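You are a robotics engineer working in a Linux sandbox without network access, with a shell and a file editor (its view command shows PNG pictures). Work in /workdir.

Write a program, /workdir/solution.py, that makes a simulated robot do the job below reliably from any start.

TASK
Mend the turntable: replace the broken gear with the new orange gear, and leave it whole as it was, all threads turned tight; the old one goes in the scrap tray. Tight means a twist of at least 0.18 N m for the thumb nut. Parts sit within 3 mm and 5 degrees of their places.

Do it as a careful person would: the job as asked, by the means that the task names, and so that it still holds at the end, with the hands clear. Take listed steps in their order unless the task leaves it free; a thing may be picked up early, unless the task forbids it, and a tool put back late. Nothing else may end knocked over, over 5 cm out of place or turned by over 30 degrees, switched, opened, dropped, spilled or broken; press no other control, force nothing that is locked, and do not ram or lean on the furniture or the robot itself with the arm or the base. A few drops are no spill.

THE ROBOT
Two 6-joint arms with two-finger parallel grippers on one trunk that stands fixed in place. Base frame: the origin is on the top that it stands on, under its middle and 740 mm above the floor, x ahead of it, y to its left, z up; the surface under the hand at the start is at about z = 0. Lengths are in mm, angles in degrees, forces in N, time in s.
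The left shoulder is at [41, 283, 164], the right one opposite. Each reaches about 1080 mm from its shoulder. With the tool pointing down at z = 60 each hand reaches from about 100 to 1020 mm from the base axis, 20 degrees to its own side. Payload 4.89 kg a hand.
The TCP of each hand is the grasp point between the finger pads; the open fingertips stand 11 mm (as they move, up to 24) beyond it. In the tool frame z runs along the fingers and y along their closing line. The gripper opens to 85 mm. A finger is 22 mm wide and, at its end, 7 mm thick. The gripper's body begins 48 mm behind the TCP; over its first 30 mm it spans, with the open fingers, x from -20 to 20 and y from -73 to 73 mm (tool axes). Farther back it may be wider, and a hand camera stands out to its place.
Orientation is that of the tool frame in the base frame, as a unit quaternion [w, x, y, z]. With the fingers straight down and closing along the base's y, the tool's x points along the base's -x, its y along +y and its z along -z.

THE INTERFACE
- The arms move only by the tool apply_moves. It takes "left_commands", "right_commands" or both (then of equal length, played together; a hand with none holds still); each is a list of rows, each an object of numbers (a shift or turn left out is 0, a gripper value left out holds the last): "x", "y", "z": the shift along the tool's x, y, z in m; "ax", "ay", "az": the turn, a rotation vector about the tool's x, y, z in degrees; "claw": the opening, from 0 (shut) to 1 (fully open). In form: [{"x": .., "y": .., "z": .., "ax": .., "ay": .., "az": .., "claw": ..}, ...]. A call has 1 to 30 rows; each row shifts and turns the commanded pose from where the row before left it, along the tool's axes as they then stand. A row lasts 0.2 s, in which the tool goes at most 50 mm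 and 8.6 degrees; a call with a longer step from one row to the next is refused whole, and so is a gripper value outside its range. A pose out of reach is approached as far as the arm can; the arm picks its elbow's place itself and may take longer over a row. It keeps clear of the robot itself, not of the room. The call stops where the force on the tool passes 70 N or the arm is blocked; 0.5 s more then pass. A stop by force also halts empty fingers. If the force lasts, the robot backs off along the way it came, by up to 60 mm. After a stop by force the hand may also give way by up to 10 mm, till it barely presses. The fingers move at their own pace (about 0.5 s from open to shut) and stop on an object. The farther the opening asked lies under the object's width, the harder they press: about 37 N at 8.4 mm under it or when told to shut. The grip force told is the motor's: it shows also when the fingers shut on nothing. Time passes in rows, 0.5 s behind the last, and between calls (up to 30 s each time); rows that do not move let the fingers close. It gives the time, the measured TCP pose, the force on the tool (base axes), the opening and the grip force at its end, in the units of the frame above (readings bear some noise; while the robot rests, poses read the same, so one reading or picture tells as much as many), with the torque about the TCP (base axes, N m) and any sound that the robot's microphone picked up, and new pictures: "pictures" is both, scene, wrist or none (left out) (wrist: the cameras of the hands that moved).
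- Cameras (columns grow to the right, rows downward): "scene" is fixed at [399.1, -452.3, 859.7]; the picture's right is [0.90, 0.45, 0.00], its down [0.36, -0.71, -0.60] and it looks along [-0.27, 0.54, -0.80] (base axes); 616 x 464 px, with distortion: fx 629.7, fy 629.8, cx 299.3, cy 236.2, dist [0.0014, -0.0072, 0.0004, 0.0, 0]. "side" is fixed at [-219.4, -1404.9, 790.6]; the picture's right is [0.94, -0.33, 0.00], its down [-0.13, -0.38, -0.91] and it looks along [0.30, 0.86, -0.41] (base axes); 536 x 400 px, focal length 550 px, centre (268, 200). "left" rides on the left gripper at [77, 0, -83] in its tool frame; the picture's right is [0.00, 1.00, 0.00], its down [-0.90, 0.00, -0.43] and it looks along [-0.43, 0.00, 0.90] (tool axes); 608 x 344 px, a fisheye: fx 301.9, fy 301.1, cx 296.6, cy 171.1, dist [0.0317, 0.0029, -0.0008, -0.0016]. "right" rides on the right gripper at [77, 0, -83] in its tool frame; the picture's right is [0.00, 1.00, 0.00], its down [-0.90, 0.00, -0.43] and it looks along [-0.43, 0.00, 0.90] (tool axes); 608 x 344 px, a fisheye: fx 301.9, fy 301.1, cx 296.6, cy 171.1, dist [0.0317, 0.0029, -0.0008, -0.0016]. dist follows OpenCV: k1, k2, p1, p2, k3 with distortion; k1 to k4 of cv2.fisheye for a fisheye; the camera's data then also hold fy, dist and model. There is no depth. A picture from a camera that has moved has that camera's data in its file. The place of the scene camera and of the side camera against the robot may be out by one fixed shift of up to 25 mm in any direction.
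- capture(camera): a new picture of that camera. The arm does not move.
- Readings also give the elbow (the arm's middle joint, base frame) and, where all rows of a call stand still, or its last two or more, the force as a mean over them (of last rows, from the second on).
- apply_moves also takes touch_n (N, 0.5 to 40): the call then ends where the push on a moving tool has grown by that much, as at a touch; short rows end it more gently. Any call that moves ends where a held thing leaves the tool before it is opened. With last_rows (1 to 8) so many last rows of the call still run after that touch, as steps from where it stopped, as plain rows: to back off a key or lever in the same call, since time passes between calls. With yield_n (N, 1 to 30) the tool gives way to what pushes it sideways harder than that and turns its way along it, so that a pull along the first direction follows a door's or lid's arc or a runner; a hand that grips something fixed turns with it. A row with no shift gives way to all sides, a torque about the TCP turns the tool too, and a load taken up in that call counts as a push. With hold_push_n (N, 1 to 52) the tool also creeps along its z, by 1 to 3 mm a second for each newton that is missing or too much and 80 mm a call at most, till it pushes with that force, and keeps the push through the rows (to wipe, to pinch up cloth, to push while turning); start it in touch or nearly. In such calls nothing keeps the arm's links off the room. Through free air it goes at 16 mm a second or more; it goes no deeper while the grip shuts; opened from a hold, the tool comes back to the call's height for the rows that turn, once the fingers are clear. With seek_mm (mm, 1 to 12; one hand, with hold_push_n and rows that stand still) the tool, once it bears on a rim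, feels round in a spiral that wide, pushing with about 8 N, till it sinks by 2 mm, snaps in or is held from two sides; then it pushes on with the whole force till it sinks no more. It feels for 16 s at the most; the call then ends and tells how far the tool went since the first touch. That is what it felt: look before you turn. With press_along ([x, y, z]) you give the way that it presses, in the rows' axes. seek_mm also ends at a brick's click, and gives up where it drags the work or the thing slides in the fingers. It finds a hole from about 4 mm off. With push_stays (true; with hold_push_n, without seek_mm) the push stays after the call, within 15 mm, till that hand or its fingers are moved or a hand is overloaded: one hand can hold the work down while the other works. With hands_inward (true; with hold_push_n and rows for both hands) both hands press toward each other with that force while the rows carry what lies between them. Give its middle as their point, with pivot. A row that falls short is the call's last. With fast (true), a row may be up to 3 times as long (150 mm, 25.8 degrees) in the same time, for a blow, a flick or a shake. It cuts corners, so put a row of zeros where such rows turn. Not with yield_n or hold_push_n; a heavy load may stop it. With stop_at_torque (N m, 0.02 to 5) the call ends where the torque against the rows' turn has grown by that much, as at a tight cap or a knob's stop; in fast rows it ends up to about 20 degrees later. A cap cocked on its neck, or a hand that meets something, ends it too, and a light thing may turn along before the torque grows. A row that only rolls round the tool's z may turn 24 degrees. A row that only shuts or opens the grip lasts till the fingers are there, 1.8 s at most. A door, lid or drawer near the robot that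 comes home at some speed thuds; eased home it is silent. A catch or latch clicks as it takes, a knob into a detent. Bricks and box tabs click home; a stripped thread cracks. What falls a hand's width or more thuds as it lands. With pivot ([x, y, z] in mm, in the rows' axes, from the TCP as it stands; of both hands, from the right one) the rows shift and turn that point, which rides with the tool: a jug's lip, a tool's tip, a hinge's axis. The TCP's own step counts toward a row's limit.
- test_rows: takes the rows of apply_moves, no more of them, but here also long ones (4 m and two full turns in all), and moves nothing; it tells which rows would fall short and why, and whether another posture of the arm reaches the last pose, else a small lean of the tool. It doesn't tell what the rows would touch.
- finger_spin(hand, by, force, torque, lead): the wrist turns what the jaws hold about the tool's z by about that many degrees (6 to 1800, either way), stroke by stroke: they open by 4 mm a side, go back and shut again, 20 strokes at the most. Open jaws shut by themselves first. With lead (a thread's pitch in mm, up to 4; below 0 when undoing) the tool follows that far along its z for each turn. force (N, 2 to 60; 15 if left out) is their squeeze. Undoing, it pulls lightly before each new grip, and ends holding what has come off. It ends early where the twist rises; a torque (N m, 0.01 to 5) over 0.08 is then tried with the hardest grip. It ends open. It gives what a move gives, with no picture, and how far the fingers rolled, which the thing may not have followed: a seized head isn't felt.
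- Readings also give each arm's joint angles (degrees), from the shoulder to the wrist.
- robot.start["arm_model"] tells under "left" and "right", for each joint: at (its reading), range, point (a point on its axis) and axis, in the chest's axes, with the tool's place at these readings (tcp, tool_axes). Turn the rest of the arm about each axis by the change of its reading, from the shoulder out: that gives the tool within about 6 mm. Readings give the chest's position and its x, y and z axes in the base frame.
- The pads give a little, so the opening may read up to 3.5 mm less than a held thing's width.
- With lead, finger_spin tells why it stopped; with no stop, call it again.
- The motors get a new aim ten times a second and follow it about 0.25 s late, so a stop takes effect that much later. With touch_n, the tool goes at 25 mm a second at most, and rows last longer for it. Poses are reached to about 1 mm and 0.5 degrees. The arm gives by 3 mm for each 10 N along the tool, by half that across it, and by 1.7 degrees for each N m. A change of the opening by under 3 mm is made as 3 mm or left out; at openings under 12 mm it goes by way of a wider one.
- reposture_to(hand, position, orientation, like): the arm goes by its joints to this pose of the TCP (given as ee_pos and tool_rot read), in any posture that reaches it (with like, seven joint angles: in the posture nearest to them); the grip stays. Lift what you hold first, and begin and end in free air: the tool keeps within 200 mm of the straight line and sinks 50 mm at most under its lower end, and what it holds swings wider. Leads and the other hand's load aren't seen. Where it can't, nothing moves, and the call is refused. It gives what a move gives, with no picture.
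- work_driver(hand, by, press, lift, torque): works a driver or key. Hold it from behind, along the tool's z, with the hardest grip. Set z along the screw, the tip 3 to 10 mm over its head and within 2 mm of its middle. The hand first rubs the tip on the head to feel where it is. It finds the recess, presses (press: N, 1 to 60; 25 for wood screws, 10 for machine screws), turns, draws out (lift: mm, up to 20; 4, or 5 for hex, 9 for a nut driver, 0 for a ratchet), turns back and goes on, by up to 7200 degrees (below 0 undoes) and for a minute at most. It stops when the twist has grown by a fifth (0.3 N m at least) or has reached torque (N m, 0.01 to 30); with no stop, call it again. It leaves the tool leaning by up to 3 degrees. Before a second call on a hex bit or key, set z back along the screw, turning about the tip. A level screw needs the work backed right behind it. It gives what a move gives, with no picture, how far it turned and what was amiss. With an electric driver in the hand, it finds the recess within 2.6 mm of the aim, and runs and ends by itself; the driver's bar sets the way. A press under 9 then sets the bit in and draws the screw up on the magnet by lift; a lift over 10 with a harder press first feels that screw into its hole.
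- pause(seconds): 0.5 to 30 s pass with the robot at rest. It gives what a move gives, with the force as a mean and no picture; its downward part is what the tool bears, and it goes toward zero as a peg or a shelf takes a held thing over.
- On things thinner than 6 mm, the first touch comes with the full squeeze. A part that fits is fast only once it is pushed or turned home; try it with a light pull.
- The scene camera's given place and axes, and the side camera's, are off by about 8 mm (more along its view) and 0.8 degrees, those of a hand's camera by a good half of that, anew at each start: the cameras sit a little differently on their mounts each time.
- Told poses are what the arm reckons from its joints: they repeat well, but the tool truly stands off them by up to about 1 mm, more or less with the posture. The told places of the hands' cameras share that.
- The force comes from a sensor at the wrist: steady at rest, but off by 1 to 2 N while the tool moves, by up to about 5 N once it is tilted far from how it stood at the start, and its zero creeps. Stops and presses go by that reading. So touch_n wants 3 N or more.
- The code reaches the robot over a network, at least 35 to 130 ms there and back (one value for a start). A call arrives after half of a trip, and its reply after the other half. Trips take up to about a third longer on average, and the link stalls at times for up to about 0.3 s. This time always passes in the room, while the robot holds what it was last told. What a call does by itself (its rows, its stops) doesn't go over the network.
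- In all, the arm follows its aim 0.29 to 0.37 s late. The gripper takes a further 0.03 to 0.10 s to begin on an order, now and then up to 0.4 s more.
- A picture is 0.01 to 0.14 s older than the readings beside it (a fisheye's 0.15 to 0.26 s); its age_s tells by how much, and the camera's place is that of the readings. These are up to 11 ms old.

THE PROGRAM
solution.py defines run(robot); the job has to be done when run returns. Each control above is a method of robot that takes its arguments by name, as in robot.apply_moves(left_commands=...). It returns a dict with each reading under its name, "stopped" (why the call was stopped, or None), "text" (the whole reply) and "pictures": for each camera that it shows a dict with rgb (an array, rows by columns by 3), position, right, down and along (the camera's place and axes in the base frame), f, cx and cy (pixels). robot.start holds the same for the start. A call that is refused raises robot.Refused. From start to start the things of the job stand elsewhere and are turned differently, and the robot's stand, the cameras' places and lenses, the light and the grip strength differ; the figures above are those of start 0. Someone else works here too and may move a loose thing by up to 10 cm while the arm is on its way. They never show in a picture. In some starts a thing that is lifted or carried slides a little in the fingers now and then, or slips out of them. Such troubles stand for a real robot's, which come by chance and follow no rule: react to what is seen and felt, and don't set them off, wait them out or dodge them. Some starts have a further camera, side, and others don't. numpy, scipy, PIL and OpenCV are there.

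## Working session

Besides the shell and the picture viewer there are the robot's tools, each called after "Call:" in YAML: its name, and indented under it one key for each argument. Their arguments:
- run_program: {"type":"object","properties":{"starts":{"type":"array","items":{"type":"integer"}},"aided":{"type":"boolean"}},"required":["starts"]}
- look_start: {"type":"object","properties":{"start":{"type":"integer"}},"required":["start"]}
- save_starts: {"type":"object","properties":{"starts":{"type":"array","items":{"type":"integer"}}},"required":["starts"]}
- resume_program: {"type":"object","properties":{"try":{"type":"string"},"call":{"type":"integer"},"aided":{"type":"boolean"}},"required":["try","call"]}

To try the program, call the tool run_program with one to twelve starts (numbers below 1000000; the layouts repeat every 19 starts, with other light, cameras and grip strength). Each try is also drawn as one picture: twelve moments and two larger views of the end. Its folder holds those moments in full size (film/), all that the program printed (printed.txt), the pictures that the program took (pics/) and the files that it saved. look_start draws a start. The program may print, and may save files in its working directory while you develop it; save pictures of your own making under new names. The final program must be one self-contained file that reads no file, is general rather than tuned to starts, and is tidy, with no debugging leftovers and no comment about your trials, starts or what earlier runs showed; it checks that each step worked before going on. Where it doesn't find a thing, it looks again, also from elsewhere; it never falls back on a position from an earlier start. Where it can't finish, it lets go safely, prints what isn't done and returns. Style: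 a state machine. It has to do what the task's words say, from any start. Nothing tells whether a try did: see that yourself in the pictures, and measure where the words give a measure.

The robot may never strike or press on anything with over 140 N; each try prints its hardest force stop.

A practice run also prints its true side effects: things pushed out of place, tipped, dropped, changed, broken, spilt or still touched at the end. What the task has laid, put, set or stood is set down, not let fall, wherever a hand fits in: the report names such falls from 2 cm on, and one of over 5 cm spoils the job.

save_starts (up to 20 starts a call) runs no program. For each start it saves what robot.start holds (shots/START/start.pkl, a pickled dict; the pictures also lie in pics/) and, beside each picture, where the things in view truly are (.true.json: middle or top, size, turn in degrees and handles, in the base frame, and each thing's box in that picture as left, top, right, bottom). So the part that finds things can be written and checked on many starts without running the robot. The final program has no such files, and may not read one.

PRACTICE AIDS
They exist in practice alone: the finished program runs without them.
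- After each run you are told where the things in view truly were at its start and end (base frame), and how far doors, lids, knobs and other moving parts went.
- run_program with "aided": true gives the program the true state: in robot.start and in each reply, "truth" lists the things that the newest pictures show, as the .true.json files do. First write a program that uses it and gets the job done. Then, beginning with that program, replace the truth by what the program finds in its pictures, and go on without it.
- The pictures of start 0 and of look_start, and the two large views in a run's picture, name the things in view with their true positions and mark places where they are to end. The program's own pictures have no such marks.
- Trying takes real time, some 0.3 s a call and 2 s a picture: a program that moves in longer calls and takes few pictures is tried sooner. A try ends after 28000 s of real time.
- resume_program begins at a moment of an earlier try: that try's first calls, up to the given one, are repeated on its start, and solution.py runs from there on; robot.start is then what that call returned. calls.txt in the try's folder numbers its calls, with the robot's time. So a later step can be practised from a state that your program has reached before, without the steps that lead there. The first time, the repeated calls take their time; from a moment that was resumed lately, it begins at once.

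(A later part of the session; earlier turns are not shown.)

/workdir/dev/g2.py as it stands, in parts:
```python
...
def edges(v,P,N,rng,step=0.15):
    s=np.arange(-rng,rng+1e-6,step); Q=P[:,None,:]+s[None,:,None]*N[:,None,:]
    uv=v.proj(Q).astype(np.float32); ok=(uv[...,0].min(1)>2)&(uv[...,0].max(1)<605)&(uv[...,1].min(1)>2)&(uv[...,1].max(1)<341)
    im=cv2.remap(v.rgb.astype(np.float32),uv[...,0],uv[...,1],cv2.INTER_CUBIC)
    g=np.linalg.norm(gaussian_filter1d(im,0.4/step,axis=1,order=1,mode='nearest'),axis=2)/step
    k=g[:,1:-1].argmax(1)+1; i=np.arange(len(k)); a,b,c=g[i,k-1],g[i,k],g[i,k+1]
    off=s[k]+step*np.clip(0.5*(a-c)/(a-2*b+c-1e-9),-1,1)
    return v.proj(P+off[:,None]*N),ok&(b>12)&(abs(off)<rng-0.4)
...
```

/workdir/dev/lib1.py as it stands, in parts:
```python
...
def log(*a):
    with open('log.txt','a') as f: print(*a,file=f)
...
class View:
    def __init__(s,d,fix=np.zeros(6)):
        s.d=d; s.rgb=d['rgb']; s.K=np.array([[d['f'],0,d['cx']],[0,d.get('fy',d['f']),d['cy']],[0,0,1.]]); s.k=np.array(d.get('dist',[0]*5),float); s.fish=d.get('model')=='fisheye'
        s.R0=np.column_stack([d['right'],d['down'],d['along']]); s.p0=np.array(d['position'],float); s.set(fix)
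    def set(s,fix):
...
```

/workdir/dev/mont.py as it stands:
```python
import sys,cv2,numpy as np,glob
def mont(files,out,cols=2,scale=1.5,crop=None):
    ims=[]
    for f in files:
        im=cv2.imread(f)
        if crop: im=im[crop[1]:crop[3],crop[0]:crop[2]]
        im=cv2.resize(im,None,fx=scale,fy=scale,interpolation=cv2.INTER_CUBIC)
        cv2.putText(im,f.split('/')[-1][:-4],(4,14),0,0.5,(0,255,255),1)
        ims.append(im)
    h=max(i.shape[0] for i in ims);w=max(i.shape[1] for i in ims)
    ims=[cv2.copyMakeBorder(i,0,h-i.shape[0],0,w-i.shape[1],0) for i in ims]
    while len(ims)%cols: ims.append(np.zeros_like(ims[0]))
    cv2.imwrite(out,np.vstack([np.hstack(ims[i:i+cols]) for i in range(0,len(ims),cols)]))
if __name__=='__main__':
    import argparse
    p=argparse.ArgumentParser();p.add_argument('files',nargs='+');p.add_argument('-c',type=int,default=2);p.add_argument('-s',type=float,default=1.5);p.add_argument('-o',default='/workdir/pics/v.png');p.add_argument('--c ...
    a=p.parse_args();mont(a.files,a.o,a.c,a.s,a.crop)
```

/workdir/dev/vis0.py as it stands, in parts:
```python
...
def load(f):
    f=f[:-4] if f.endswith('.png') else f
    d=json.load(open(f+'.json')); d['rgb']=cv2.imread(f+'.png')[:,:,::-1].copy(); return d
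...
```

```bash
cd /workdir/dev
cat > p1_vision.py <<'EOF'
"""Mend the turntable: take it apart, swap the broken gear for the new one, put it together again.

Lengths are in mm and angles in degrees, in the robot's base frame unless said otherwise.
"""
import math
from dataclasses import dataclass, field

import cv2
import numpy as np
from scipy import ndimage
from scipy.optimize import least_squares
from scipy.spatial.transform import Rotation

UP = np.array([0.0, 0.0, 1.0])

# The turntable, along its bridge from the middle of the housing (u) and above the table (z).
PLATE_HALF, PLATE_Z = (107.3, 49.8), 50.0
PINION_U, PIN_U, SHAFT_U, STUD_U = -43.2, -6.8, 40.0, 90.0
TEETH_Z, PIN_Z, STUD_Z, SHAFT_Z = 62.0, 87.0, 98.0, 120.0
PINION_TEETH, GEAR_TEETH, TEAL_TEETH = 10, 14, 18
BRIDGE_HALF = (104.0, 18.0)
DOT_RINGS, DOT_HEIGHT = (57.25, 40.3), 7.3
THREAD_PITCH = 1.0


# ---------------------------------------------------------------- geometry

def wrap(angle, period=360.0):
    return (angle + period / 2) % period - period / 2


def turn(rotvec):
    return Rotation.from_rotvec(rotvec, degrees=True).as_matrix()


def heading(angle):
    return np.array([math.cos(math.radians(angle)), math.sin(math.radians(angle)), 0.0])


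def bearing(vector):
    return math.degrees(math.atan2(vector[1], vector[0]))


def at_height(point, z):
    return np.array([point[0], point[1], z], float)


def apart(a, b):
    return math.hypot(a[0] - b[0], a[1] - b[1])


@dataclass
class Pose:
    """The middle of a thing's underside and its axes."""
    p: np.ndarray
    R: np.ndarray

    @classmethod
    def level(cls, point, yaw=0.0):
        return cls(np.array(point, float), turn(UP * yaw))

    @property
    def yaw(self):
        return bearing(self.R[:, 0])

    @property
    def tilt(self):
        return math.degrees(math.acos(np.clip(self.R[2, 2], -1, 1)))

    def at(self, local):
        return self.p + np.asarray(local, float) @ self.R.T

    def local(self, points):
        return (np.asarray(points, float) - self.p) @ self.R

    def carry(self, inner):
        return Pose(self.at(inner.p), self.R @ inner.R)

    def relative(self, outer):
        return Pose(self.local(outer.p), self.R.T @ outer.R)


# An outline is an array of rows: a point on an edge and the edge's outward normal.

def circle(radius, z, u=0.0, count=36):
    normals = np.array([heading(a) for a in np.arange(count) * 360 / count])
    return np.hstack([normals * radius + [u, 0, z], normals])


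def polygon(corners, z, spacing):
    rows = []
    for a, b in zip(corners, np.roll(corners, -1, axis=0)):
        side = np.subtract(b, a)
        count = max(4, int(np.hypot(*side) / spacing))
        normal = heading(bearing(side) - 90)
        rows += [[*(a + side * t), z, *normal] for t in (np.arange(count) + 1) / (count + 1)]
    return np.array(rows)


def rectangle(half, z, spacing):
    return polygon(np.array([(1, 1), (-1, 1), (-1, -1), (1, -1)]) * half, z, spacing)


PLATE_OUTLINE = rectangle(PLATE_HALF, PLATE_Z, 4.0)
HEX_OUTLINE = polygon(np.array([heading(30 + 60 * k)[:2] * 7.4 for k in range(6)]), 0.0, 1.0)
TRAY_OUTLINE = rectangle((54.5, 44.5), 22.0, 5.0)
PLATTER_DOTS = np.array([heading(30 * k + 15 * ring) * DOT_RINGS[ring] + UP * DOT_HEIGHT
                         for ring in (0, 1) for k in range(12)])


@dataclass(eq=False)
class Part:
    """A loose part: its shape, its seat in the turntable and how it is held."""
    name: str
    colour: str
    radius: float
    height: float
    width: float
    tip: float
    seat: tuple
    outline: np.ndarray
    pose: Pose = field(default=None)
    held: Pose = field(default=None)


def make_gear(name, colour):
    return Part(name, colour, 23.5, 26.0, 22.0, 14.0, (PIN_U, 0.0, PLATE_Z),
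                np.vstack([circle(11.0, 26.0), circle(4.0, 26.0, count=24)]))


def make_nut(name, u):
    return Part(name, 'brass', 13.0, 16.0, 26.0, 2.0, (u, 0.0, 86.0),
                np.vstack([circle(12.8, 16.0), circle(3.0, 16.0, count=20)]))


def make_bridge():
    holes = [circle(r, 9.0, u, n) for r, u, n in
             ((3.3, -STUD_U, 12), (4.0, PIN_U, 20), (11.0, SHAFT_U, 28), (3.3, STUD_U, 12))]
    return Part('bridge', 'blue', 105.0, 9.0, 36.0, 1.2, (0.0, 0.0, 77.0),
                np.vstack([rectangle(BRIDGE_HALF, 9.0, 5.0), *holes]))


def make_platter():
    return Part('platter', 'black', 68.0, 25.0, 46.0, 10.0, (SHAFT_U, 0.0, 107.0), circle(68.0, 7.0))


def fingertip(opening):
    """How far the fingertips stand beyond the TCP at this opening."""
    swing = math.asin((37.0 - (85.0 - opening) / 2) / 57.5)
    return 11.0 + 57.5 * (math.cos(swing) - 0.766)


# ---------------------------------------------------------------- pictures

class View:
    """A picture of a hand's fisheye camera, with the tool's pose and opening when it was taken."""

    def __init__(self, picture, tool, opening, mount):
        self.rgb = picture['rgb'].astype(np.float32)
        self.focal = np.array([picture['f'], picture.get('fy', picture['f'])])
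        self.centre = np.array([picture['cx'], picture['cy']])
        self.dist = np.array(picture.get('dist', np.zeros(4)), float)[:4]
        axes = np.column_stack([picture['right'], picture['down'], picture['along']])
        self.told = Pose(np.array(picture['position'], float), axes)
        self.tool, self.opening = tool, opening
        self.correct(mount)

    def correct(self, mount):
        """Apply the mount's error: a shift and a turn in the camera's own axes."""
        self.camera = self.told.carry(Pose(mount[:3], turn(mount[3:])))
        return self

    def stretch(self, angle):
        return 1 + angle ** 2 * np.polyval(self.dist[::-1], angle ** 2)

    def project(self, points):
        c = self.camera.local(points)
        off_axis = np.hypot(c[..., 0], c[..., 1]) + 1e-9
        angle = np.minimum(np.arctan2(off_axis, c[..., 2]), 1.5)
        return c[..., :2] * (angle * self.stretch(angle) / off_axis)[..., None] * self.focal + self.centre

    def rays(self, pixels):
        flat = (pixels - self.centre) / self.focal
        angle = bent = np.hypot(flat[..., 0], flat[..., 1])[..., None] + 1e-9
        for _ in range(6):
            angle = bent / self.stretch(angle)
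        return np.concatenate([flat * np.sin(angle) / bent, np.cos(angle)], -1) @ self.camera.R.T

    def on_plane(self, pixels, z):
        rays = self.rays(pixels)
        return self.camera.p + rays * ((z - self.camera.p[2]) / rays[..., 2:])

    def colours(self, points):
        """The colours seen at a two-dimensional array of points."""
        pixels = self.project(points).astype(np.float32)
        return cv2.remap(self.rgb, pixels, None, cv2.INTER_LINEAR, borderMode=cv2.BORDER_REPLICATE)

    def shows(self, points):
        """Which points lie in the picture and not behind the fingers."""
        pixels = self.project(points)
        seen = np.all((pixels > 4) & (pixels < np.array(self.rgb.shape[1::-1]) - 5), axis=-1)
        eye, local = self.tool.local(self.camera.p), self.tool.local(points)
        for x in (13.0, 0.0, -13.0):
            share = (eye[0] - x) / np.maximum(eye[0] - local[..., 0], 1e-6)
            crossing = eye + (local - eye) * share[..., None]
            rise = fingertip(self.opening) + 2 - crossing[..., 2]
            out = np.abs(crossing[..., 1]) - self.opening / 2
            seen &= ~((share < 1.02) & (rise > 0) & (out > -1.5) & (out < 11 + 0.9 * rise))
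        return seen


class Grid:
    """A level grid of points around a middle, to turn pictures into plans."""

    def __init__(self, middle, half, cell):
        self.cell = cell
        x, y = (np.arange(-h, h + cell / 2, cell) + m for h, m in zip(np.broadcast_to(half, 2), middle))
        self.points = np.stack([*np.meshgrid(x, y, indexing='ij'), np.zeros((len(x), len(y)))], -1)

    def at(self, z):
        return self.points + UP * z

    def read(self, plan, points):
        index = (np.asarray(points)[..., :2] - self.points[0, 0, :2]) / self.cell
        return ndimage.map_coordinates(plan, np.moveaxis(index, -1, 0), order=1, mode='constant')


def is_colour(rgb, name):
    """Sort pixels by their ratios of red and blue to green, which shade changes little."""
    rgb = np.maximum(rgb, 0) + 6.0
    red, blue = np.log(rgb[..., 0] / rgb[..., 1]), np.log(rgb[..., 2] / rgb[..., 1])
    plain = (np.abs(red) < 0.17) & (np.abs(blue) < 0.22) & (red + blue > -0.2)
    bright = rgb.mean(-1)
    return {
        'mat': (red < -0.08) & (blue < -0.05) & (red + blue < -0.2) & (red - blue > -0.4) & (red - blue < 0.25),
        'teal': (red < -0.3) & (red - blue < -0.35) & (blue < 0.15),
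        'blue': (blue > 0.22) & (blue - red > 0.4),
        'brass': (blue < -0.38) & (red > -0.02) & (red < 0.43) & (red + 0.55 * blue < 0),
        'orange': (red > 0.33) & (blue < -0.25) & (red + 0.45 * blue > 0.05),
        'red': (red > 0.33) & (blue > -0.22),
        'grey': plain,
        'black': plain & (bright < 95),
        'paper': (np.abs(red) < 0.15) & (blue > -0.3) & (blue < 0.12) & (red > -0.07) & (bright > 90),
    }[name]


# ---------------------------------------------------------------- fitting outlines

def placed(outline, pose):
    return pose.at(outline[:, :3]), outline[:, 3:] @ pose.R.T


def sweep(view, outline, pose, span, turns=(0.0,), cell=1.0):
    """The pose near this one at which the outline lies best on steps in colour."""
    shifts = Grid((0, 0), span, cell).points.reshape(-1, 1, 3)
    best = (-1.0, pose)
    for angle in turns:
        turned = Pose(pose.p, turn(UP * angle) @ pose.R)
        points, normals = placed(outline, turned)
        seen = view.shows(points)
        if not seen.any():
            continue
        points, normals = points[seen] + shifts, normals[seen] * cell
        steps = np.linalg.norm(view.colours(points + normals) - view.colours(points - normals), axis=-1)
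        score = np.sqrt(np.minimum(steps, 120)).mean(1)
        if score.max() > best[0]:
            best = (score.max(), Pose(pose.p + shifts[score.argmax(), 0], turned.R))
    return best[1]


def trace(view, points, normals, reach):
    """How far along each normal the strongest step in colour lies, and whether it is a clear one."""
    spacing = 0.15
    offsets = np.arange(-reach - 1.2, reach + 1.2, spacing)
    strip = view.colours(points[:, None] + offsets[:, None] * normals[:, None])
    slope = np.linalg.norm(ndimage.gaussian_filter1d(strip, 0.4 / spacing, axis=1, order=1), axis=-1) / spacing
    peak = np.where(np.abs(offsets) <= reach, slope, 0).argmax(1).clip(1, len(offsets) - 2)
    before, top, after = (slope[np.arange(len(peak)), peak + k] for k in (-1, 0, 1))
    nudge = np.clip(0.5 * (after - before) / np.maximum(2 * top - before - after, 1e-6), -1, 1)
    return offsets[peak] + nudge * spacing, (top > 5) & (top >= before) & (top >= after)


def fit_outline(views, outline, pose, shifts, turns=(), reaches=(2.5, 1.5, 1.0)):
    """Refine a pose along the given shifts and about the given axes.

    Returns the pose and the share of the visible outline that then lies on edges.
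    """
    shifts, turns = np.reshape(shifts, (-1, 3)), np.reshape(turns, (-1, 3))

    def moved(x):
        return Pose(pose.p + x[:len(shifts)] @ shifts, turn(x[len(shifts):] @ turns) @ pose.R)

    x, share = np.zeros(len(shifts) + len(turns)), 0.0
    for reach in reaches:
        local, planes, levels, visible = [], [], [], 0
        points, normals = placed(outline, moved(x))
        for view in views:
            seen = view.shows(points)
            if not seen.any():
                continue
            offsets, clear = trace(view, points[seen], normals[seen], reach)
            edge = (points[seen] + offsets[:, None] * normals[seen])[clear]
            plane = np.cross(edge - view.camera.p, np.cross(moved(x).R[:, 2], normals[seen][clear]))
            plane /= np.linalg.norm(plane, axis=1, keepdims=True)
            local.append(outline[seen][clear, :3])
            planes.append(plane)
            levels.append(plane @ view.camera.p)
            visible += seen.sum()
        if sum(map(len, local)) < 12:
            return pose, 0.0
        local, planes, levels = map(np.concatenate, (local, planes, levels))

        def misses(x):
            return (moved(x).at(local) * planes).sum(1) - levels

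        x = least_squares(lambda x: np.append(misses(x), 0.02 * x), x, loss='cauchy', f_scale=0.15 * reach).x
        share = np.count_nonzero(np.abs(misses(x)) < 0.45) / visible
    return moved(x), share


LEVEL = np.eye(3)[:2]


def tooth_phase(view, centre, teeth, radii, colour):
    """The bearing of one of a gear's teeth, and how clearly they show (0 to 1)."""
    angles = np.arange(0, 360, 1.0)
    ring = centre + np.array([[heading(a) * r for a in angles] for r in np.linspace(*radii, 4)])
    tooth = is_colour(view.colours(ring), colour).mean(0)
    seen = view.shows(ring).all(0)
    if seen.sum() < 90:
        return 0.0, 0.0
    wave = np.mean((tooth[seen] - tooth[seen].mean()) * np.exp(1j * teeth * np.radians(angles[seen])))
    return math.degrees(np.angle(wave)) / teeth, abs(wave) * math.pi


# ---------------------------------------------------------------- the platter's dots

def find_dots(view):
    """The pixel centres of small bright spots on a dark ground."""
    grey = view.rgb.mean(-1)
    ground = cv2.morphologyEx(cv2.GaussianBlur(grey, (0, 0), 1.0), cv2.MORPH_OPEN,
                              cv2.getStructuringElement(cv2.MORPH_ELLIPSE, (27, 27)))
    lift = grey - ground
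    count, labels, boxes, _ = cv2.connectedComponentsWithStats(((lift > 35) & (ground < 105)).astype(np.uint8))
    dots = []
    for label in range(1, count):
        x, y, w, h, area = boxes[label]
        inside = min(x, y, grey.shape[1] - x - w, grey.shape[0] - y - h) >= 3
        if inside and 6 <= area <= 500 and area > 0.5 * w * h and max(w, h) < 3 * min(w, h):
            box = np.s_[y - 2:y + h + 2, x - 2:x + w + 2]
            weight = np.clip(2 * lift[box] / np.percentile(lift[box][labels[box] == label], 80) - 0.5, 0, 1)
            rows, columns = np.mgrid[box]
            dots.append([np.average(columns, weights=weight), np.average(rows, weights=weight)])
    return np.reshape(dots, (-1, 2))


def match_dots(view, pixels, pose, tolerance):
    """Pairs of a seen dot's pixel and the platter's dot that it is."""
    rays = view.rays(pixels)
    towards = pose.at(PLATTER_DOTS) - view.camera.p
    gaps = np.linalg.norm(np.cross(rays[:, None], towards[None]), axis=-1)
    if not len(pixels):
        return pixels, PLATTER_DOTS[:0]
    near = gaps.min(0) < tolerance
    return pixels[gaps.argmin(0)[near]], PLATTER_DOTS[near]


def fit_dots(view, pose, shifts, turns, tolerance=4.0):
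    """Refine the platter's pose from its dots. Returns the pose and how many dots agree."""
    shifts, turns, pixels = np.reshape(shifts, (-1, 3)), np.reshape(turns, (-1, 3)), find_dots(view)

    def moved(x):
        return Pose(pose.p + x[:len(shifts)] @ shifts, turn(x[len(shifts):] @ turns) @ pose.R)

    x = np.zeros(len(shifts) + len(turns))
    for gate in (tolerance, 3.0):
        seen, dots = match_dots(view, pixels, moved(x), gate)
        if len(seen) < 6:
            return pose, 0
        x = least_squares(lambda x: (view.project(moved(x).at(dots)) - seen).ravel(), x,
                          loss='soft_l1', f_scale=0.5).x
    return moved(x), len(match_dots(view, pixels, moved(x), 1.2)[0])


def spot_platter(view, z):
    """The platter's pose if it lies level at about this height in the picture, else None."""
    pixels = find_dots(view)
    pixels = pixels[view.rays(pixels)[:, 2] < -0.3]
    spots = view.on_plane(pixels, z + DOT_HEIGHT)
    best = (9, None)
    for i, j in zip(*np.nonzero(np.triu(np.linalg.norm(spots[:, None] - spots, axis=-1) < 33, 1))):
        chord = spots[j] - spots[i]
        if np.linalg.norm(chord) < 26.5:
            continue
        for side in (-90, 90):
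            middle = (spots[i] + spots[j]) / 2 + heading(bearing(chord) + side) * DOT_RINGS[0] * 0.966
            pose = Pose.level(at_height(middle, z), wrap(bearing(spots[i] - middle), 30))
            count = np.count_nonzero(np.linalg.norm(pose.at(PLATTER_DOTS)[:, None] - spots, axis=-1).min(1) < 5)
            if count > best[0]:
                best = (count, pose)
    if best[1] is None:
        return None
    return fit_dots(view, best[1], LEVEL, UP, 6.0)[0]


def calibrate(views, z):
    """The hand camera's mounting error and the platter's pose, from several pictures of it."""
    found = [(view, spot_platter(view, z)) for view in views]
    found = [(view, pose) for view, pose in found if pose is not None]
    if len(found) < 5:
        return None
    yaw = found[-1][1].yaw
    pairs = [(view, *match_dots(view, find_dots(view), Pose.level(pose.p, yaw + wrap(pose.yaw - yaw, 30)), 4.0))
             for view, pose in found]

    def misses(x):
        pose = Pose.level(at_height(x, z), x[2])
        return np.concatenate([(view.correct(x[3:]).project(pose.at(dots)) - seen).ravel()
                               for view, seen, dots in pairs])

    start = np.array([*found[-1][1].p[:2], yaw, *np.zeros(6)])
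    x = least_squares(misses, start, loss='soft_l1', f_scale=0.3).x
    if np.median(np.abs(misses(x))) > 0.5:
        return None
    return x[3:], Pose.level(at_height(x, z), x[2])
EOF
cat > tv.py <<'EOF'
import json,glob,sys,time
exec(open('/workdir/dev/p1_vision.py').read())
def loadview(f,mount=np.zeros(6),w=85.):
    f=f[:-4] if f.endswith('.png') else f
    d=json.load(open(f+'.json')); d['rgb']=cv2.imread(f+'.png')[:,:,::-1].copy()
    Rc=np.column_stack([d['right'],d['down'],d['along']]); a=math.asin(0.4309)
    Ct=np.array([[0,-math.cos(a),-math.sin(a)],[1,0,0],[0,-math.sin(a),math.cos(a)]])
    Rt=Rc@Ct.T; tool=Pose(np.array(d['position'])-Rt@[76.5,0,-83.8],Rt)
    return View(d,tool,w,np.array(mount))
def overlay(v,items=(),scale=2):
    im=cv2.resize(v.rgb[:,:,::-1].clip(0,255).astype(np.uint8),None,fx=scale,fy=scale,interpolation=cv2.INTER_CUBIC)
    for outline,pose in items:
        P=pose.at(outline[:,:3])
        for q,s in zip(v.project(P),v.shows(P)): cv2.circle(im,tuple(int(x) for x in (q+.5)*scale),1,(0,0,255) if s else (255,0,255),-1)
    return im
EOF
cat > t1.py <<'EOF'
from tv import *
for run,x0 in (('10',(324.3,199.2,91.5)),('12',(317.3,1.3,89)),('13',(321.5,101.5,90))):
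    fs=sorted(glob.glob(f'../runs/006_start{run}/pics/*right.png'))
    vs=[loadview(f) for f in fs[1:9]]
    t=time.time(); print([ (np.round(p.p[:2],1).tolist(),round(p.yaw,1)) if p else None for p in [spot_platter(v,107) for v in vs]])
    mount,pl=calibrate(vs,107); print(run,mount.round(2),pl.p,pl.yaw,time.time()-t,vs[2].tool.p)
    for f in fs[-9:-3]:
        v=loadview(f,mount); t=time.time()
        p=Pose.level((x0[0]+2,x0[1]-3,0),x0[2]+1)
        p=sweep(v,PLATE_OUTLINE,p,6,np.arange(-3,3.1,1)); p,s=fit_outline([v],PLATE_OUTLINE,p,LEVEL,UP)
        print('  ',f[-13:],p.p.round(2),round(p.yaw,2),round(s,2),round(time.time()-t,2), np.round(tooth_phase(v,p.at((PINION_U,0,TEETH_Z)),10,(13,15.5),'brass'),2),np.round(tooth_phase(v,p.at((SHAFT_U,0,TEETH_Z)),18,(23.7,26),'teal'),2))
    vv=[loadview(f,mount) for f in fs[-9:-3]]; p,s=fit_outline(vv,PLATE_OUTLINE,p,np.eye(3),UP); print('  all',p.p.round(2),p.yaw,s)
    for v in vv:
        h=sweep(v,HEX_OUTLINE,Pose(p.at((SHAFT_U,0,SHAFT_Z)),p.R),1.5,np.arange(-30,30,5),0.5); h,s=fit_outline([v],HEX_OUTLINE,h,LEVEL,UP,(1.2,.8)); print('   hex',p.local(h.p).round(2),round(h.yaw-p.yaw,1),round(s,2),end=';')
    print()
EOF
python3 t1.py
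```

```text
[([317.6, 235.9], -0.7), ([325.3, 229.8], -0.7), ([326.3, 240.6], -0.7), ([321.6, 235.4], -0.7), ([322.1, 235.1], -0.7), ([322.1, 234.9], -0.6), ([316.4, 239.4], -0.6), ([319.9, 244.5], -0.6)]
10 [-0.42  3.88 -1.05 -0.26  0.34 -0.55] [321.36462819 239.97307909 107.        ] -0.022588246919378704 1.3339688777923584 [321.12330995 240.45640544 189.87439896]
   229_right.png [323.98 199.67   0.  ] 92.16 0.94 0.06 [2.21 0.52] [0.16 0.08]
   231_right.png [323.9 199.4   0. ] 92.06 0.61 0.04 [1.19 0.36] [-1.73  0.39]
   233_right.png [323.73 199.54   0.  ] 92.18 0.56 0.04 [2.35 0.4 ] [3.51 0.39]
   236_right.png [324.12 199.29   0.  ] 92.08 0.73 0.04 [1.72 0.75] [-0.41  0.41]
   238_right.png [323.69 198.68   0.  ] 91.98 0.58 0.05 [2.66 0.31] [-1.26  0.11]
   240_right.png [323.79 199.1    0.  ] 92.03 0.7 0.05 [1.81 0.12] [-5.86  0.33]
  all [323.77 198.88   1.  ] 92.05579555682249 0.8722860791826309
   hex [ 40.02   0.25 120.  ] -1.2 0.74;   hex [ 40.24  -0.38 120.  ] 0.1 0.74;   hex [ 40.56   0.55 120.  ] -3.0 0.69;   hex [ 4.015e+01 -1.000e-01  1.200e+02] -1.9 0.79;   hex [ 4.055e+01 -2.000e-02  1.200e+02] 3.6 0.79;   hex [3.95e+01 2.00e-02 1.20e+02] -5.0 0.0;
[([315.6, 41.8], 0.0), ([320.5, 38.1], 0.1), ([322.4, 40.6], 0.1), ([319.7, 38.0], 0.0), ([319.2, 39.1], 0.0), ([319.2, 39.3], 0.1), ([318.1, 42.3], 0.0), ([320.3, 43.8], 0.1)]
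12 [-1.17  0.37  5.28 -0.47  0.13  0.47] [320.0834628   41.34991668 107.        ] -0.3779603992378551 1.1563642024993896 [320.81841417  40.97655634 190.48252238]
   227_right.png [317.79   2.57   0.  ] 88.31 0.94 0.05 [-2.41  0.46] [-2.32  0.21]
   229_right.png [317.41   1.45   0.  ] 88.31 0.72 0.04 [-2.29  0.34] [-4.39  0.39]
   231_right.png [317.15   1.75   0.  ] 88.26 0.71 0.05 [-1.57  0.22] [1.57 0.4 ]
   233_right.png [317.88   1.56   0.  ] 88.28 0.76 0.04 [-1.75  0.8 ] [-1.9   0.37]
   235_right.png [318.23   1.5    0.  ] 88.32 0.69 0.04 [-1.92  0.25] [-2.6   0.09]
   238_right.png [316.96   1.31   0.  ] 88.31 0.88 0.05 [-3.07  0.12] [-8.06  0.26]
  all [317.51   1.73   0.77] 88.29797523330134 0.6536523929471033
   hex [ 40.13  -0.83 120.  ] 2.7 0.88;   hex [ 39.95  -0.73 120.  ] 2.3 0.72;   hex [ 40.37   0.32 120.  ] -0.7 0.74;   hex [ 40.26  -0.75 120.  ] -0.2 0.79;   hex [ 41.25  -1.13 120.  ] 1.8 0.86;   hex [ 38.49   0.46 120.  ] -15.0 0.0;
[([319.8, 144.8], -0.2), ([319.6, 140.2], -0.3), ([321.2, 139.3], -0.2), ([319.3, 138.5], -0.1), ([319.3, 140.4], -0.2), ([319.1, 140.8], -0.3), ([320.3, 141.9], -0.2), ([321.7, 141.6], -0.2)]
13 [-0.75 -0.62  6.25 -0.24 -0.19 -0.18] [320.57238953 140.67721239 107.        ] -0.07733748896344517 1.230694055557251 [320.72437689 140.94448    190.00150429]
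   228_right.png [321.18 102.16   0.  ] 89.84 0.94 0.04 [-0.55  0.55] [0.12 0.1 ]
   230_right.png [321.28 101.98   0.  ] 89.87 0.69 0.05 [-1.01  0.38] [-2.56  0.34]
   232_right.png [320.92 101.55   0.  ] 89.85 0.63 0.05 [-0.53  0.22] [2.62 0.41]
   235_right.png [321.08 101.44   0.  ] 89.96 0.96 0.03 [-0.17  0.74] [-0.6  0.4]
   237_right.png [321.33 101.35   0.  ] 89.86 0.57 0.05 [0.42 0.19] [-1.62  0.12]
   239_right.png [321.26 101.41   0.  ] 90.03 0.81 0.04 [-2.84  0.07] [-6.79  0.28]
  all [321.14 101.4    0.73] 89.88898196916912 0.8959899749373433
   hex [ 40.33  -0.24 120.  ] 2.4 0.98;   hex [ 40.27  -0.67 120.  ] 2.8 0.75;   hex [ 40.22   0.65 120.  ] -0.2 0.71;   hex [ 4.02e+01 -8.00e-02  1.20e+02] -0.3 0.81;   hex [ 40.91  -0.2  120.  ] 0.5 0.79;   hex [ 39.   -0.5 120. ] 5.0 0.0;
```

```bash
cd /workdir/dev; sed -i 's/^DOT_RINGS, DOT_HEIGHT = (57.25, 40.3), 7.3/DOT_RINGS, DOT_HEIGHT = (57.25, 40.3), 6.6/' p1_vision.py
cat >> p1_vision.py <<'EOF'


# ---------------------------------------------------------------- loose things on the table

def blobs(view, colour, z, middle, span, areas):
    """Patches of one colour at a height, as (pose along the patch, length, width, share of mat around it)."""
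    grid = Grid(middle, span, 1.5)
    points = grid.at(z)
    rgb = view.colours(points)
    seen = view.shows(points) & (np.linalg.norm(points - view.camera.p, axis=-1) < 2.3 * (view.camera.p[2] - z))
    mask = ndimage.binary_closing(is_colour(rgb, colour) & seen, iterations=2)
    labels, _ = ndimage.label(ndimage.binary_opening(ndimage.binary_fill_holes(mask), iterations=2))
    mat, found = is_colour(rgb, 'mat'), []
    for label, size in enumerate(np.bincount(labels.ravel())):
        if label and areas[0] <= size * grid.cell ** 2 <= areas[1]:
            patch = labels == label
            centre, sides, angle = cv2.minAreaRect(points[patch][:, :2].astype(np.float32))
            gap = ndimage.distance_transform_edt(~patch) * grid.cell
            around = (gap > 5) & (gap < 16) & seen
            pose = Pose.level(at_height(centre, 0), angle + 90 * (sides[1] > sides[0]))
            found.append((pose, max(sides), min(sides), mat[around].mean() if around.any() else 0.0))
    return found


def spot_part(view, part, middle, span):
    """Rough poses of what looks like this part lying on the mat."""
    if part.name == 'platter':
        pose = spot_platter(view, 0.0)
        return [] if pose is None else [pose]
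    if part.name == 'bridge':
        return [pose for pose, length, width, mat in blobs(view, 'blue', 7.0, middle, span, (4000, 12000))
                if 150 < length < 240 and width < 60 and mat > 0.3]
    disc = math.pi * part.radius ** 2
    return [pose for pose, length, width, mat in blobs(view, part.colour, 9.0, middle, span, (0.5 * disc, 3 * disc))
            if length < 2 * part.radius + 35 and width > 1.3 * part.radius and mat > 0.4]


def spot_tray(view, middle, span):
    return [pose for pose, length, width, _ in blobs(view, 'red', 16.0, middle, span, (7000, 16000))
            if 100 < length < 150 and 80 < width < 125]


def refine_part(view, part, pose):
    """The exact pose of a level part from a rough one, and how well it fits (0 to 1)."""
    if part.name == 'platter':
        pose, count = fit_dots(view, pose, LEVEL, UP)
        return pose, count / 20
    if part.name == 'bridge':
        ways = [Pose.level(pose.p, pose.yaw + flip) for flip in (0, 180)]
        ways = [sweep(view, part.outline, way, 6, np.arange(-2, 2.5)) for way in ways]
        return max((fit_outline([view], part.outline, way, LEVEL, UP) for way in ways), key=lambda fit: fit[1])
    return fit_outline([view], part.outline, sweep(view, part.outline, pose, 7, cell=0.7), LEVEL, (), (1.5, 1.0))
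EOF
cat > p2_arm.py <<'EOF'


# ---------------------------------------------------------------- the arms

FINGERS_DOWN = np.diag([-1.0, 1.0, -1.0])
NO_LEAN = np.zeros(3)
WRIST_OFFSET, WRIST_TWIST = 133.0, 163.0
CAMERA_BACK = 77.0
OPEN = 85.0


class Stuck(Exception):
    """A step did not work; it may be tried again."""


class Slipped(Exception):
    """The held part has left the fingers."""


class Arm:
    """One arm. Its aim is the pose that the robot was last told: a place, a yaw and a lean."""

    def __init__(self, robot, side):
        self.robot, self.side = robot, side
        self.outward = 1 if side == 'left' else -1
        self.base = np.array([60.0, 420.0 * self.outward, 0.0])
        self.mount = np.zeros(6)
        self.part = None
        self.read(robot.start)
        self.adopt()

    def read(self, reply):
        def value(name):
            return reply[f'{self.side}_{name}']

        w, x, y, z = value('tool_rot')
        self.tool = Pose(np.array(value('ee_pos'), float), Rotation.from_quat([x, y, z, w]).as_matrix())
        self.force = np.array(reply.get(f'{self.side}_mean force', value('ft_force')), float)
        self.twist = value('moment')[2]
        self.opening = value('grip_width')
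        joints = value('joint angles')
        rough = self.outward * (joints[6] - joints[0])
        self.true_yaw = rough + wrap(bearing(self.tool.R[:, 1]) - 90 - rough)

    def adopt(self):
        """Take the measured pose as the aim."""
        self.place, self.yaw = self.tool.p.copy(), self.true_yaw
        self.lean = Rotation.from_matrix(self.tool.R @ self.axes(self.yaw).T).as_rotvec(degrees=True)

    @staticmethod
    def axes(yaw, lean=NO_LEAN):
        return turn(lean) @ turn(UP * yaw) @ FINGERS_DOWN

    def plane(self, point):
        """The bearing of the arm's plane with the hand over this point; the wrist twists about it."""
        reach = max(apart(point, self.base), WRIST_OFFSET)
        return bearing(point - self.base) + self.outward * math.degrees(math.asin(WRIST_OFFSET / reach))

    def allowed(self, point, yaw, period=360.0, near=None):
        """Of the yaws that differ from this one by whole periods, the nearest that the wrist allows."""
        plane = self.plane(point)
        options = sorted(yaw + period * np.arange(-30, 31), key=lambda y: abs(y - (self.yaw if near is None else near)))
        return next((y for y in options if abs(y - plane) <= WRIST_TWIST + 5), plane + wrap(yaw - plane))

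    def within_reach(self, point):
        """The nearest point that is neither too close to the arm's base nor too far from it."""
        reach = apart(point, self.base)
        farthest = 100 + math.sqrt(790 ** 2 - (point[2] + 78) ** 2)
        return at_height(self.base + (point - self.base) * np.clip(reach, 280, farthest) / reach, point[2])

    def balls(self, point, yaw, opening):
        """The hand and the wrist as spheres: rows of x, y, z and radius."""
        tip, half = fingertip(opening), opening / 2
        hand = [(0, 0, -90, 42), (0, 0, -135, 45), (45, 0, -105, 20), (CAMERA_BACK, 0, -92, 28)]
        for s in (-1, 1):
            hand += [(-7, s * (half + 4), tip - 5, 5), (7, s * (half + 4), tip - 5, 5),
                     (0, s * (half + 8), tip - 24, 13), (0, s * (half + 18), tip - 48, 19), (0, s * 50, -65, 23)]
        hand = np.array(hand, float)
        hand[:, :3] = Pose(point, self.axes(yaw)).at(hand[:, :3])
        back, out = -heading(self.plane(point)), heading(self.plane(point) + 90 * self.outward)
        wrist = [(*(point + UP * 242 + back * b + out * o), 60)
                 for b, o in ((0, 0), (100, 0), (100, 75), (100, 140), (170, 130))]
        return np.vstack([hand, wrist])

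    def rows(self, path):
        rows, place, axes = [], self.place, self.axes(self.yaw, self.lean)
        for next_place, yaw, lean in path:
            shift = (next_place - place) @ axes / 1000
            rotvec = Rotation.from_matrix(axes.T @ self.axes(yaw, lean)).as_rotvec(degrees=True)
            rows.append(dict(zip(('x', 'y', 'z', 'ax', 'ay', 'az'), map(float, (*shift, *rotvec)))))
            place, axes = next_place, self.axes(yaw, lean)
        return rows

    def line(self, point, yaw, lean, step, swing=8.0):
        angle = abs(yaw - self.yaw) + np.linalg.norm(lean - self.lean)
        count = max(1, math.ceil(np.linalg.norm(point - self.place) / step), math.ceil(angle / swing))
        return [(self.place + (point - self.place) * t, self.yaw + (yaw - self.yaw) * t,
                 self.lean + (lean - self.lean) * t) for t in np.arange(1, count + 1) / count]

    def send(self, rows, **options):
        reply = self.robot.apply_moves(**{f'{self.side}_commands': rows}, **options)
        self.read(reply)
        return reply['stopped']

    def follow(self, path, opening=None, settle=0, **options):
        """Go along a path of (place, yaw, lean). Returns True if it was stopped on the way."""
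        path = path + path[-1:] * settle
        for first in range(0, len(path), 30):
            piece = path[first:first + 30]
            rows = self.rows(piece)
            if opening is not None:
                rows[0]['claw'] = opening / OPEN
            stopped = self.send(rows, **options)
            self.update_aim(piece, stopped, 'hold_push_n' in options)
            self.check_hold()
            if stopped:
                return True
        return False

    def update_aim(self, path, stopped, pushed):
        start = self.place
        self.place, self.yaw, self.lean = path[-1]
        way = self.place - start
        if stopped:
            self.yaw = self.true_yaw
            if np.linalg.norm(way) > 0.01:
                self.place = start + way * np.clip((self.tool.p - start) @ way / (way @ way), 0, 1)
        if pushed:
            self.place = at_height(self.place, self.tool.p[2] - 0.3 * self.force[2])
        if np.linalg.norm(self.tool.p - self.place) > 6 or abs(self.true_yaw - self.yaw) > 3:
            self.adopt()
        elif np.linalg.norm(self.force) < 2.5 and not stopped:
            self.place = self.place + 0.3 * (self.tool.p - self.place)
            self.yaw += 0.3 * (self.true_yaw - self.yaw)

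    def check_hold(self):
        if self.part is not None and self.opening < self.part.width - 9:
            part, self.part = self.part, None
            raise Slipped(part)

    def move(self, point, yaw=None, lean=NO_LEAN, step=45.0, **options):
        """Go in a straight line. Returns True if a touch that was asked for ended it early."""
        point, yaw = np.array(point, float), self.yaw if yaw is None else yaw
        stopped = self.follow(self.line(point, yaw, lean, step), **options)
        if 'touch_n' not in options and (stopped or np.linalg.norm(self.tool.p - point) > 6):
            raise Stuck(f'the {self.side} hand did not get to {np.round(point)}')
        return stopped

    def rise(self, z, **options):
        return self.move(at_height(self.place, z), lean=self.lean, **options)

    def roll(self, yaw, climb=0.0, swing=23.9, **options):
        """Turn about the tool's own axis. Returns True if it was stopped on the way."""
        return self.follow(self.line(self.place + UP * climb, yaw, self.lean, 45.0, swing), **options)

    def hover(self, point, yaw, lean=NO_LEAN):
        """Go to a pose exactly. Very small steps are not followed, so each correction starts from above."""
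        self.move(point, yaw, lean, settle=2)
        for _ in range(3):
            if apart(self.tool.p, point) < 0.35 and abs(self.true_yaw - yaw) < 0.25:
                break
            self.follow([(point + UP * 2, yaw, lean), (point, yaw, lean)], settle=2)

    def grip(self, opening, settle=0):
        self.follow([(self.place, self.yaw, self.lean)], opening, settle)

    def reaches(self, *poses):
        rows = self.rows(poses)
        return not any('short' in key for key in self.robot.test_rows(**{f'{self.side}_commands': rows}))

    def view(self):
        picture = self.robot.capture(camera=self.side)['pictures'][self.side]
        return View(picture, self.tool, self.opening, self.mount)


# ---------------------------------------------------------------- the table

class Table:
    """A plan of the table: where bare mat was seen, and where the leaflet stands."""

    def __init__(self):
        self.grid = Grid((360, 0), (420, 700), 4.0)
        self.points = self.grid.points
        self.mat, self.paper = (np.zeros(self.points.shape[:2], bool) for _ in range(2))

    def note(self, view, housing):
        """Enter a picture. A steep view of a place replaces what was known of it."""
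        eye = view.camera.p
        slant = np.linalg.norm(self.points[..., :2] - eye[:2], axis=-1) / eye[2]
        seen = view.shows(self.points) & (slant < 1.8)
        for z in (0, 50, 85, 120):
            crossing = housing.local(eye + (self.points - eye) * (1 - z / eye[2]))
            seen &= (np.abs(crossing[..., 0]) > 118) | (np.abs(crossing[..., 1]) > (60 if z < 60 else 78))
        rgb = view.colours(self.points)
        mat = ndimage.binary_closing(is_colour(rgb, 'mat'), np.ones((3, 3)))
        paper = ndimage.binary_opening(is_colour(rgb, 'paper') & seen, np.ones((4, 4)))
        self.mat = np.where(seen & (slant < 0.8), mat, self.mat | (seen & mat))
        self.paper = (self.paper | paper) & ~self.mat

    def disc(self, centre, radius):
        return np.linalg.norm(self.points[..., :2] - centre[:2], axis=-1) <= radius + 2

    def box(self, pose, half):
        return np.all(np.abs(pose.local(self.points)[..., :2]) <= np.add(half, 2), axis=-1)

    def footprint(self, part, pose):
        return self.box(pose, BRIDGE_HALF) if part.name == 'bridge' else self.disc(pose.p, part.radius)

    def leaflet_heights(self):
        """The leaflet leans back: from its front edge it rises 2 mm for each mm."""
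        heights, row = np.zeros(self.mat.shape), np.zeros(self.mat.shape[1])
        for i in np.nonzero(self.points[:, 0, 0] > 250)[0]:
            behind = ~self.mat[i] & (self.paper[i] | (row > 0))
            heights[i] = row = np.where(behind, np.clip(row + 2 * self.grid.cell, 15, 270), 0)
        return ndimage.maximum_filter1d(heights, 15, axis=1)

    def heights(self, housing, tray, parts):
        """How high things stand at each point of the plan."""
        shapes = [(self.disc(np.zeros(2), 75), 130), (self.disc(np.array([60, 420]), 78), 240)]
        if housing is not None:
            shapes += [(self.box(housing, PLATE_HALF), PLATE_Z), (self.box(housing, (70, 28)), TEETH_Z),
                       (self.box(housing, (97, 7)), STUD_Z), (self.disc(housing.at((SHAFT_U, 0, 0)), 10), SHAFT_Z)]
        if tray is not None:
            shapes.append((self.box(tray, (55, 45)), 22))
        shapes += [(self.footprint(part, part.pose), part.pose.p[2] + part.height) for part in parts]
        return np.max([self.leaflet_heights(), *(mask * height for mask, height in shapes)], axis=0)

    def columns(self, heights, balls):
        """For the things near some spheres: their level distances from each sphere, and their heights."""
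        low, high = balls[:, :2].min(0) - 120, balls[:, :2].max(0) + 120
        near = (heights > 0) & np.all((self.points[..., :2] > low) & (self.points[..., :2] < high), axis=-1)
        return np.linalg.norm(balls[:, None, :2] - self.points[near][:, :2], axis=-1), heights[near]

    def clearance(self, heights, balls):
        level, tops = self.columns(heights, balls)
        return np.min(np.hypot(level, np.maximum(balls[:, 2:3] - tops, 0)) - balls[:, 3:], initial=100.0)

    def lift_needed(self, heights, balls, margin):
        """How far the spheres must rise to clear everything by this margin."""
        level, tops = self.columns(heights, balls)
        room = (balls[:, 3:] + margin) ** 2 - level ** 2
        return np.max(np.where(room > 0, tops + np.sqrt(np.abs(room)) - balls[:, 2:3], 0), initial=0.0)
EOF
cat > p3_job.py <<'EOF'


# ---------------------------------------------------------------- the job

SURVEY_Z, LOOK_Z = 380.0, 160.0
SURVEY_STATIONS = (((230, -20), 0), ((230, 230), 0), ((330, -260), 0), ((400, 100), 0), ((250, 200), 150),
                   ((300, -150), 150), ((330, 230), 60))
SEATED_WITHIN = 1.5
TIGHT, TIGHTEN_TO = 0.22, 0.3
TRIES = 4


class Job:
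    """The state machine. Each state does one step, checks it and names the next state."""

    def __init__(self, robot):
        self.right, self.left = Arm(robot, 'right'), Arm(robot, 'left')
        self.table = Table()
        self.housing = self.tray = None
        self.platter, self.bridge = make_platter(), make_bridge()
        self.near_nut, self.far_nut = make_nut('near nut', -STUD_U), make_nut('far nut', STUD_U)
        self.old_gear, self.new_gear = make_gear('broken gear', 'grey'), make_gear('new gear', 'orange')
        self.parts = [self.platter, self.near_nut, self.far_nut, self.bridge, self.old_gear, self.new_gear]
        self.platter_yaw = self.hex_yaw = 0.0

    def states(self):
        """Each state's name, with what it does and the state that follows it."""
        steps = [
            ('find the turntable', self.find_turntable),
            ('map the table', self.map_table),
            ('take off the platter', self.take_off_platter),
            ('take off the near nut', lambda: self.take_off(self.near_nut)),
            ('take off the far nut', lambda: self.take_off(self.far_nut)),
            ('take off the bridge', lambda: self.take_off(self.bridge)),
            ('scrap the broken gear', self.scrap_old_gear),
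            ('fit the new gear', self.fit_new_gear),
            ('fit the bridge', self.fit_bridge),
            ('start the far nut', lambda: self.start_nut(self.far_nut)),
            ('tighten the far nut', lambda: self.tighten_nut(self.far_nut)),
            ('start the near nut', lambda: self.start_nut(self.near_nut)),
            ('tighten the near nut', lambda: self.tighten_nut(self.near_nut)),
            ('fit the platter', self.fit_platter),
        ]
        following = [name for name, _ in steps[1:]] + ['done']
        return {name: (step, after) for (name, step), after in zip(steps, following)}

    def run(self, state='find the turntable'):
        states, failures = self.states(), 0
        while state != 'done' and failures < TRIES:
            step, after = states[state]
            try:
                self.enter(state)
                step()
                state, failures = after, 0
            except (Stuck, Slipped) as trouble:
                failures += 1
                print(f'{state}: {type(trouble).__name__} {trouble if isinstance(trouble, Stuck) else trouble.args[0].name}')
                break
        if state != 'done':
            print('not done from:', state)
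        else:
            self.right.rise(300, opening=OPEN)

    def enter(self, state):
        pass

    # ---- getting about

    def heights(self, *ignored):
        lying = [p for p in self.parts if p.pose is not None and p not in (self.right.part, self.left.part, *ignored)]
        return self.table.heights(self.housing, self.tray, lying)

    def travel(self, arm, point, yaw, lean=NO_LEAN, **options):
        """Go up as far as the way needs, across, and down to the point."""
        point, balls = np.array(point, float), []
        for place, turned, _ in arm.line(at_height(point, arm.place[2]), yaw, arm.lean, 20.0, 15.0):
            balls.append(arm.balls(place, turned, max(arm.opening, options.get('opening', 0))))
            if arm.part is not None:
                balls.append(self.load_balls(arm.part, Pose(place, arm.axes(turned))))
        heights = self.heights()
        z = max(point[2], arm.place[2] + max(self.table.lift_needed(heights, b, 10.0) for b in balls))
        z = min(z, max(SURVEY_Z, point[2]))
        if z > arm.place[2] + 1:
            arm.rise(z)
        if z > point[2] + 1:
            arm.move(at_height(point, z), yaw, lean, opening=options.get('opening'))
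        arm.move(point, yaw, lean, **options)

    @staticmethod
    def load_balls(part, tool):
        """Small spheres along the underside of a held part."""
        rim = np.vstack([part.outline[::4, :3] * [1, 1, 0], circle(min(part.radius, part.width), 0, count=12)[:, :3]])
        return np.column_stack([tool.carry(part.held).at(rim + UP * 4), np.full(len(rim), 4.0)])

    def look(self, arm, point, yaw):
        point = arm.within_reach(np.array(point, float))
        self.travel(arm, point, arm.allowed(point, yaw, near=yaw), opening=OPEN, settle=3)
        return arm.view()

    def look_at(self, arm, target, yaw, z=LOOK_Z):
        """Look at a place from nearly straight above."""
        return self.look(arm, at_height(target + heading(yaw) * 40, z), yaw)

    def survey(self, station):
        view = self.look(self.right, at_height(station[0], SURVEY_Z), station[1])
        if self.housing is not None:
            self.table.note(view, self.housing)
        return view

    def swing_left_arm(self, plane):
        """Swing the left arm about its base, high over the table."""
        arm = self.left
        arm.rise(420)
        start, reach = bearing(arm.place - arm.base), apart(arm.place, arm.base)
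        twist = arm.yaw - arm.plane(arm.place)
        path = []
        for t in np.arange(1, 31) / 30:
            place = arm.base + heading(start + (plane - start) * t) * (reach + (400 - reach) * t) + UP * 420
            path.append((place, arm.plane(place) + twist * (1 - t), NO_LEAN))
        if np.abs(np.diff([arm.yaw] + [yaw for _, yaw, _ in path])).max() > 8.5:
            arm.move(arm.place, arm.plane(arm.place))
            return self.swing_left_arm(plane)
        if arm.follow(path):
            raise Stuck('the left arm was stopped')

    # ---- finding things

    def seat(self, part, yaw=0.0):
        return self.housing.carry(Pose.level(part.seat, yaw))

    def is_seated(self, part):
        return part.pose is not None and np.linalg.norm(part.pose.p - self.seat(part).p) < 3

    def measure_housing(self):
        """Fit the top plate's outline in two pictures from opposite sides. Returns the pictures."""
        arm, housing = self.right, self.housing
        across = arm.allowed(housing.p, housing.yaw - 90, 180, near=0)
        views = [self.look_at(arm, housing.p, yaw, 172.0)
                 for yaw in sorted((across, across + 180), key=lambda yaw: abs(yaw - arm.yaw))]
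        for span, turns, cell in ((4, np.arange(-2, 2.5), 1.0), (20, np.arange(-12, 12.5), 1.5)):
            start = sweep(views[0], PLATE_OUTLINE, housing, span, turns, cell)
            pose, share = fit_outline(views, PLATE_OUTLINE, start, LEVEL, UP)
            if share > 0.5:
                for part in filter(self.is_seated, self.parts):
                    part.pose = pose.carry(housing.relative(part.pose))
                self.housing = pose
                return views
        raise Stuck('the housing is not where it was')

    def measure_hex(self, views):
        """The pose of the hexagon on top of the teal gear's shaft."""
        start = self.housing.carry(Pose.level((SHAFT_U, 0, SHAFT_Z)))
        start = sweep(views[0], HEX_OUTLINE, start, 1.5, np.arange(-30, 30, 5), 0.5)
        pose, share = fit_outline(views, HEX_OUTLINE, start, LEVEL, UP, (1.2, 0.8))
        if share < 0.4:
            raise Stuck('the top of the shaft does not show')
        return pose

    def search(self, spot, last, name):
        """Look over the whole table for a thing; of several, take the one nearest to its last place."""
        stations = sorted(SURVEY_STATIONS, key=lambda s: 0 if last is None else apart(s[0], last.p))
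        for station in stations:
            view = self.survey(station)
            found = spot(view, view.tool.p[:2], 520)
            if found:
                return min(found, key=lambda pose: 0 if last is None else apart(pose.p, last.p))
        raise Stuck(f'the {name} was not found')

    def spotter(self, part):
        """A function that lists the places in a picture where this part may lie."""
        others = [p.pose for p in self.parts if p is not part and p.pose is not None and p.colour == part.colour]

        def spot(view, middle, span):
            return [pose for pose in spot_part(view, part, middle, span)
                    if all(apart(pose.p, other.p) > 20 for other in others)
                    and np.any(np.abs(self.housing.local(pose.p)[:2]) > PLATE_HALF)]
        return spot

    def locate(self, arm, part):
        """Find a part on the table exactly, from close above. Returns the yaw to grip it with."""
        spot = self.spotter(part)
        for _ in range(6):
            if part.pose is None:
                part.pose = self.search(spot, None, part.name)
            last = part.pose
            yaw = self.grip_yaw(arm, part)[0]
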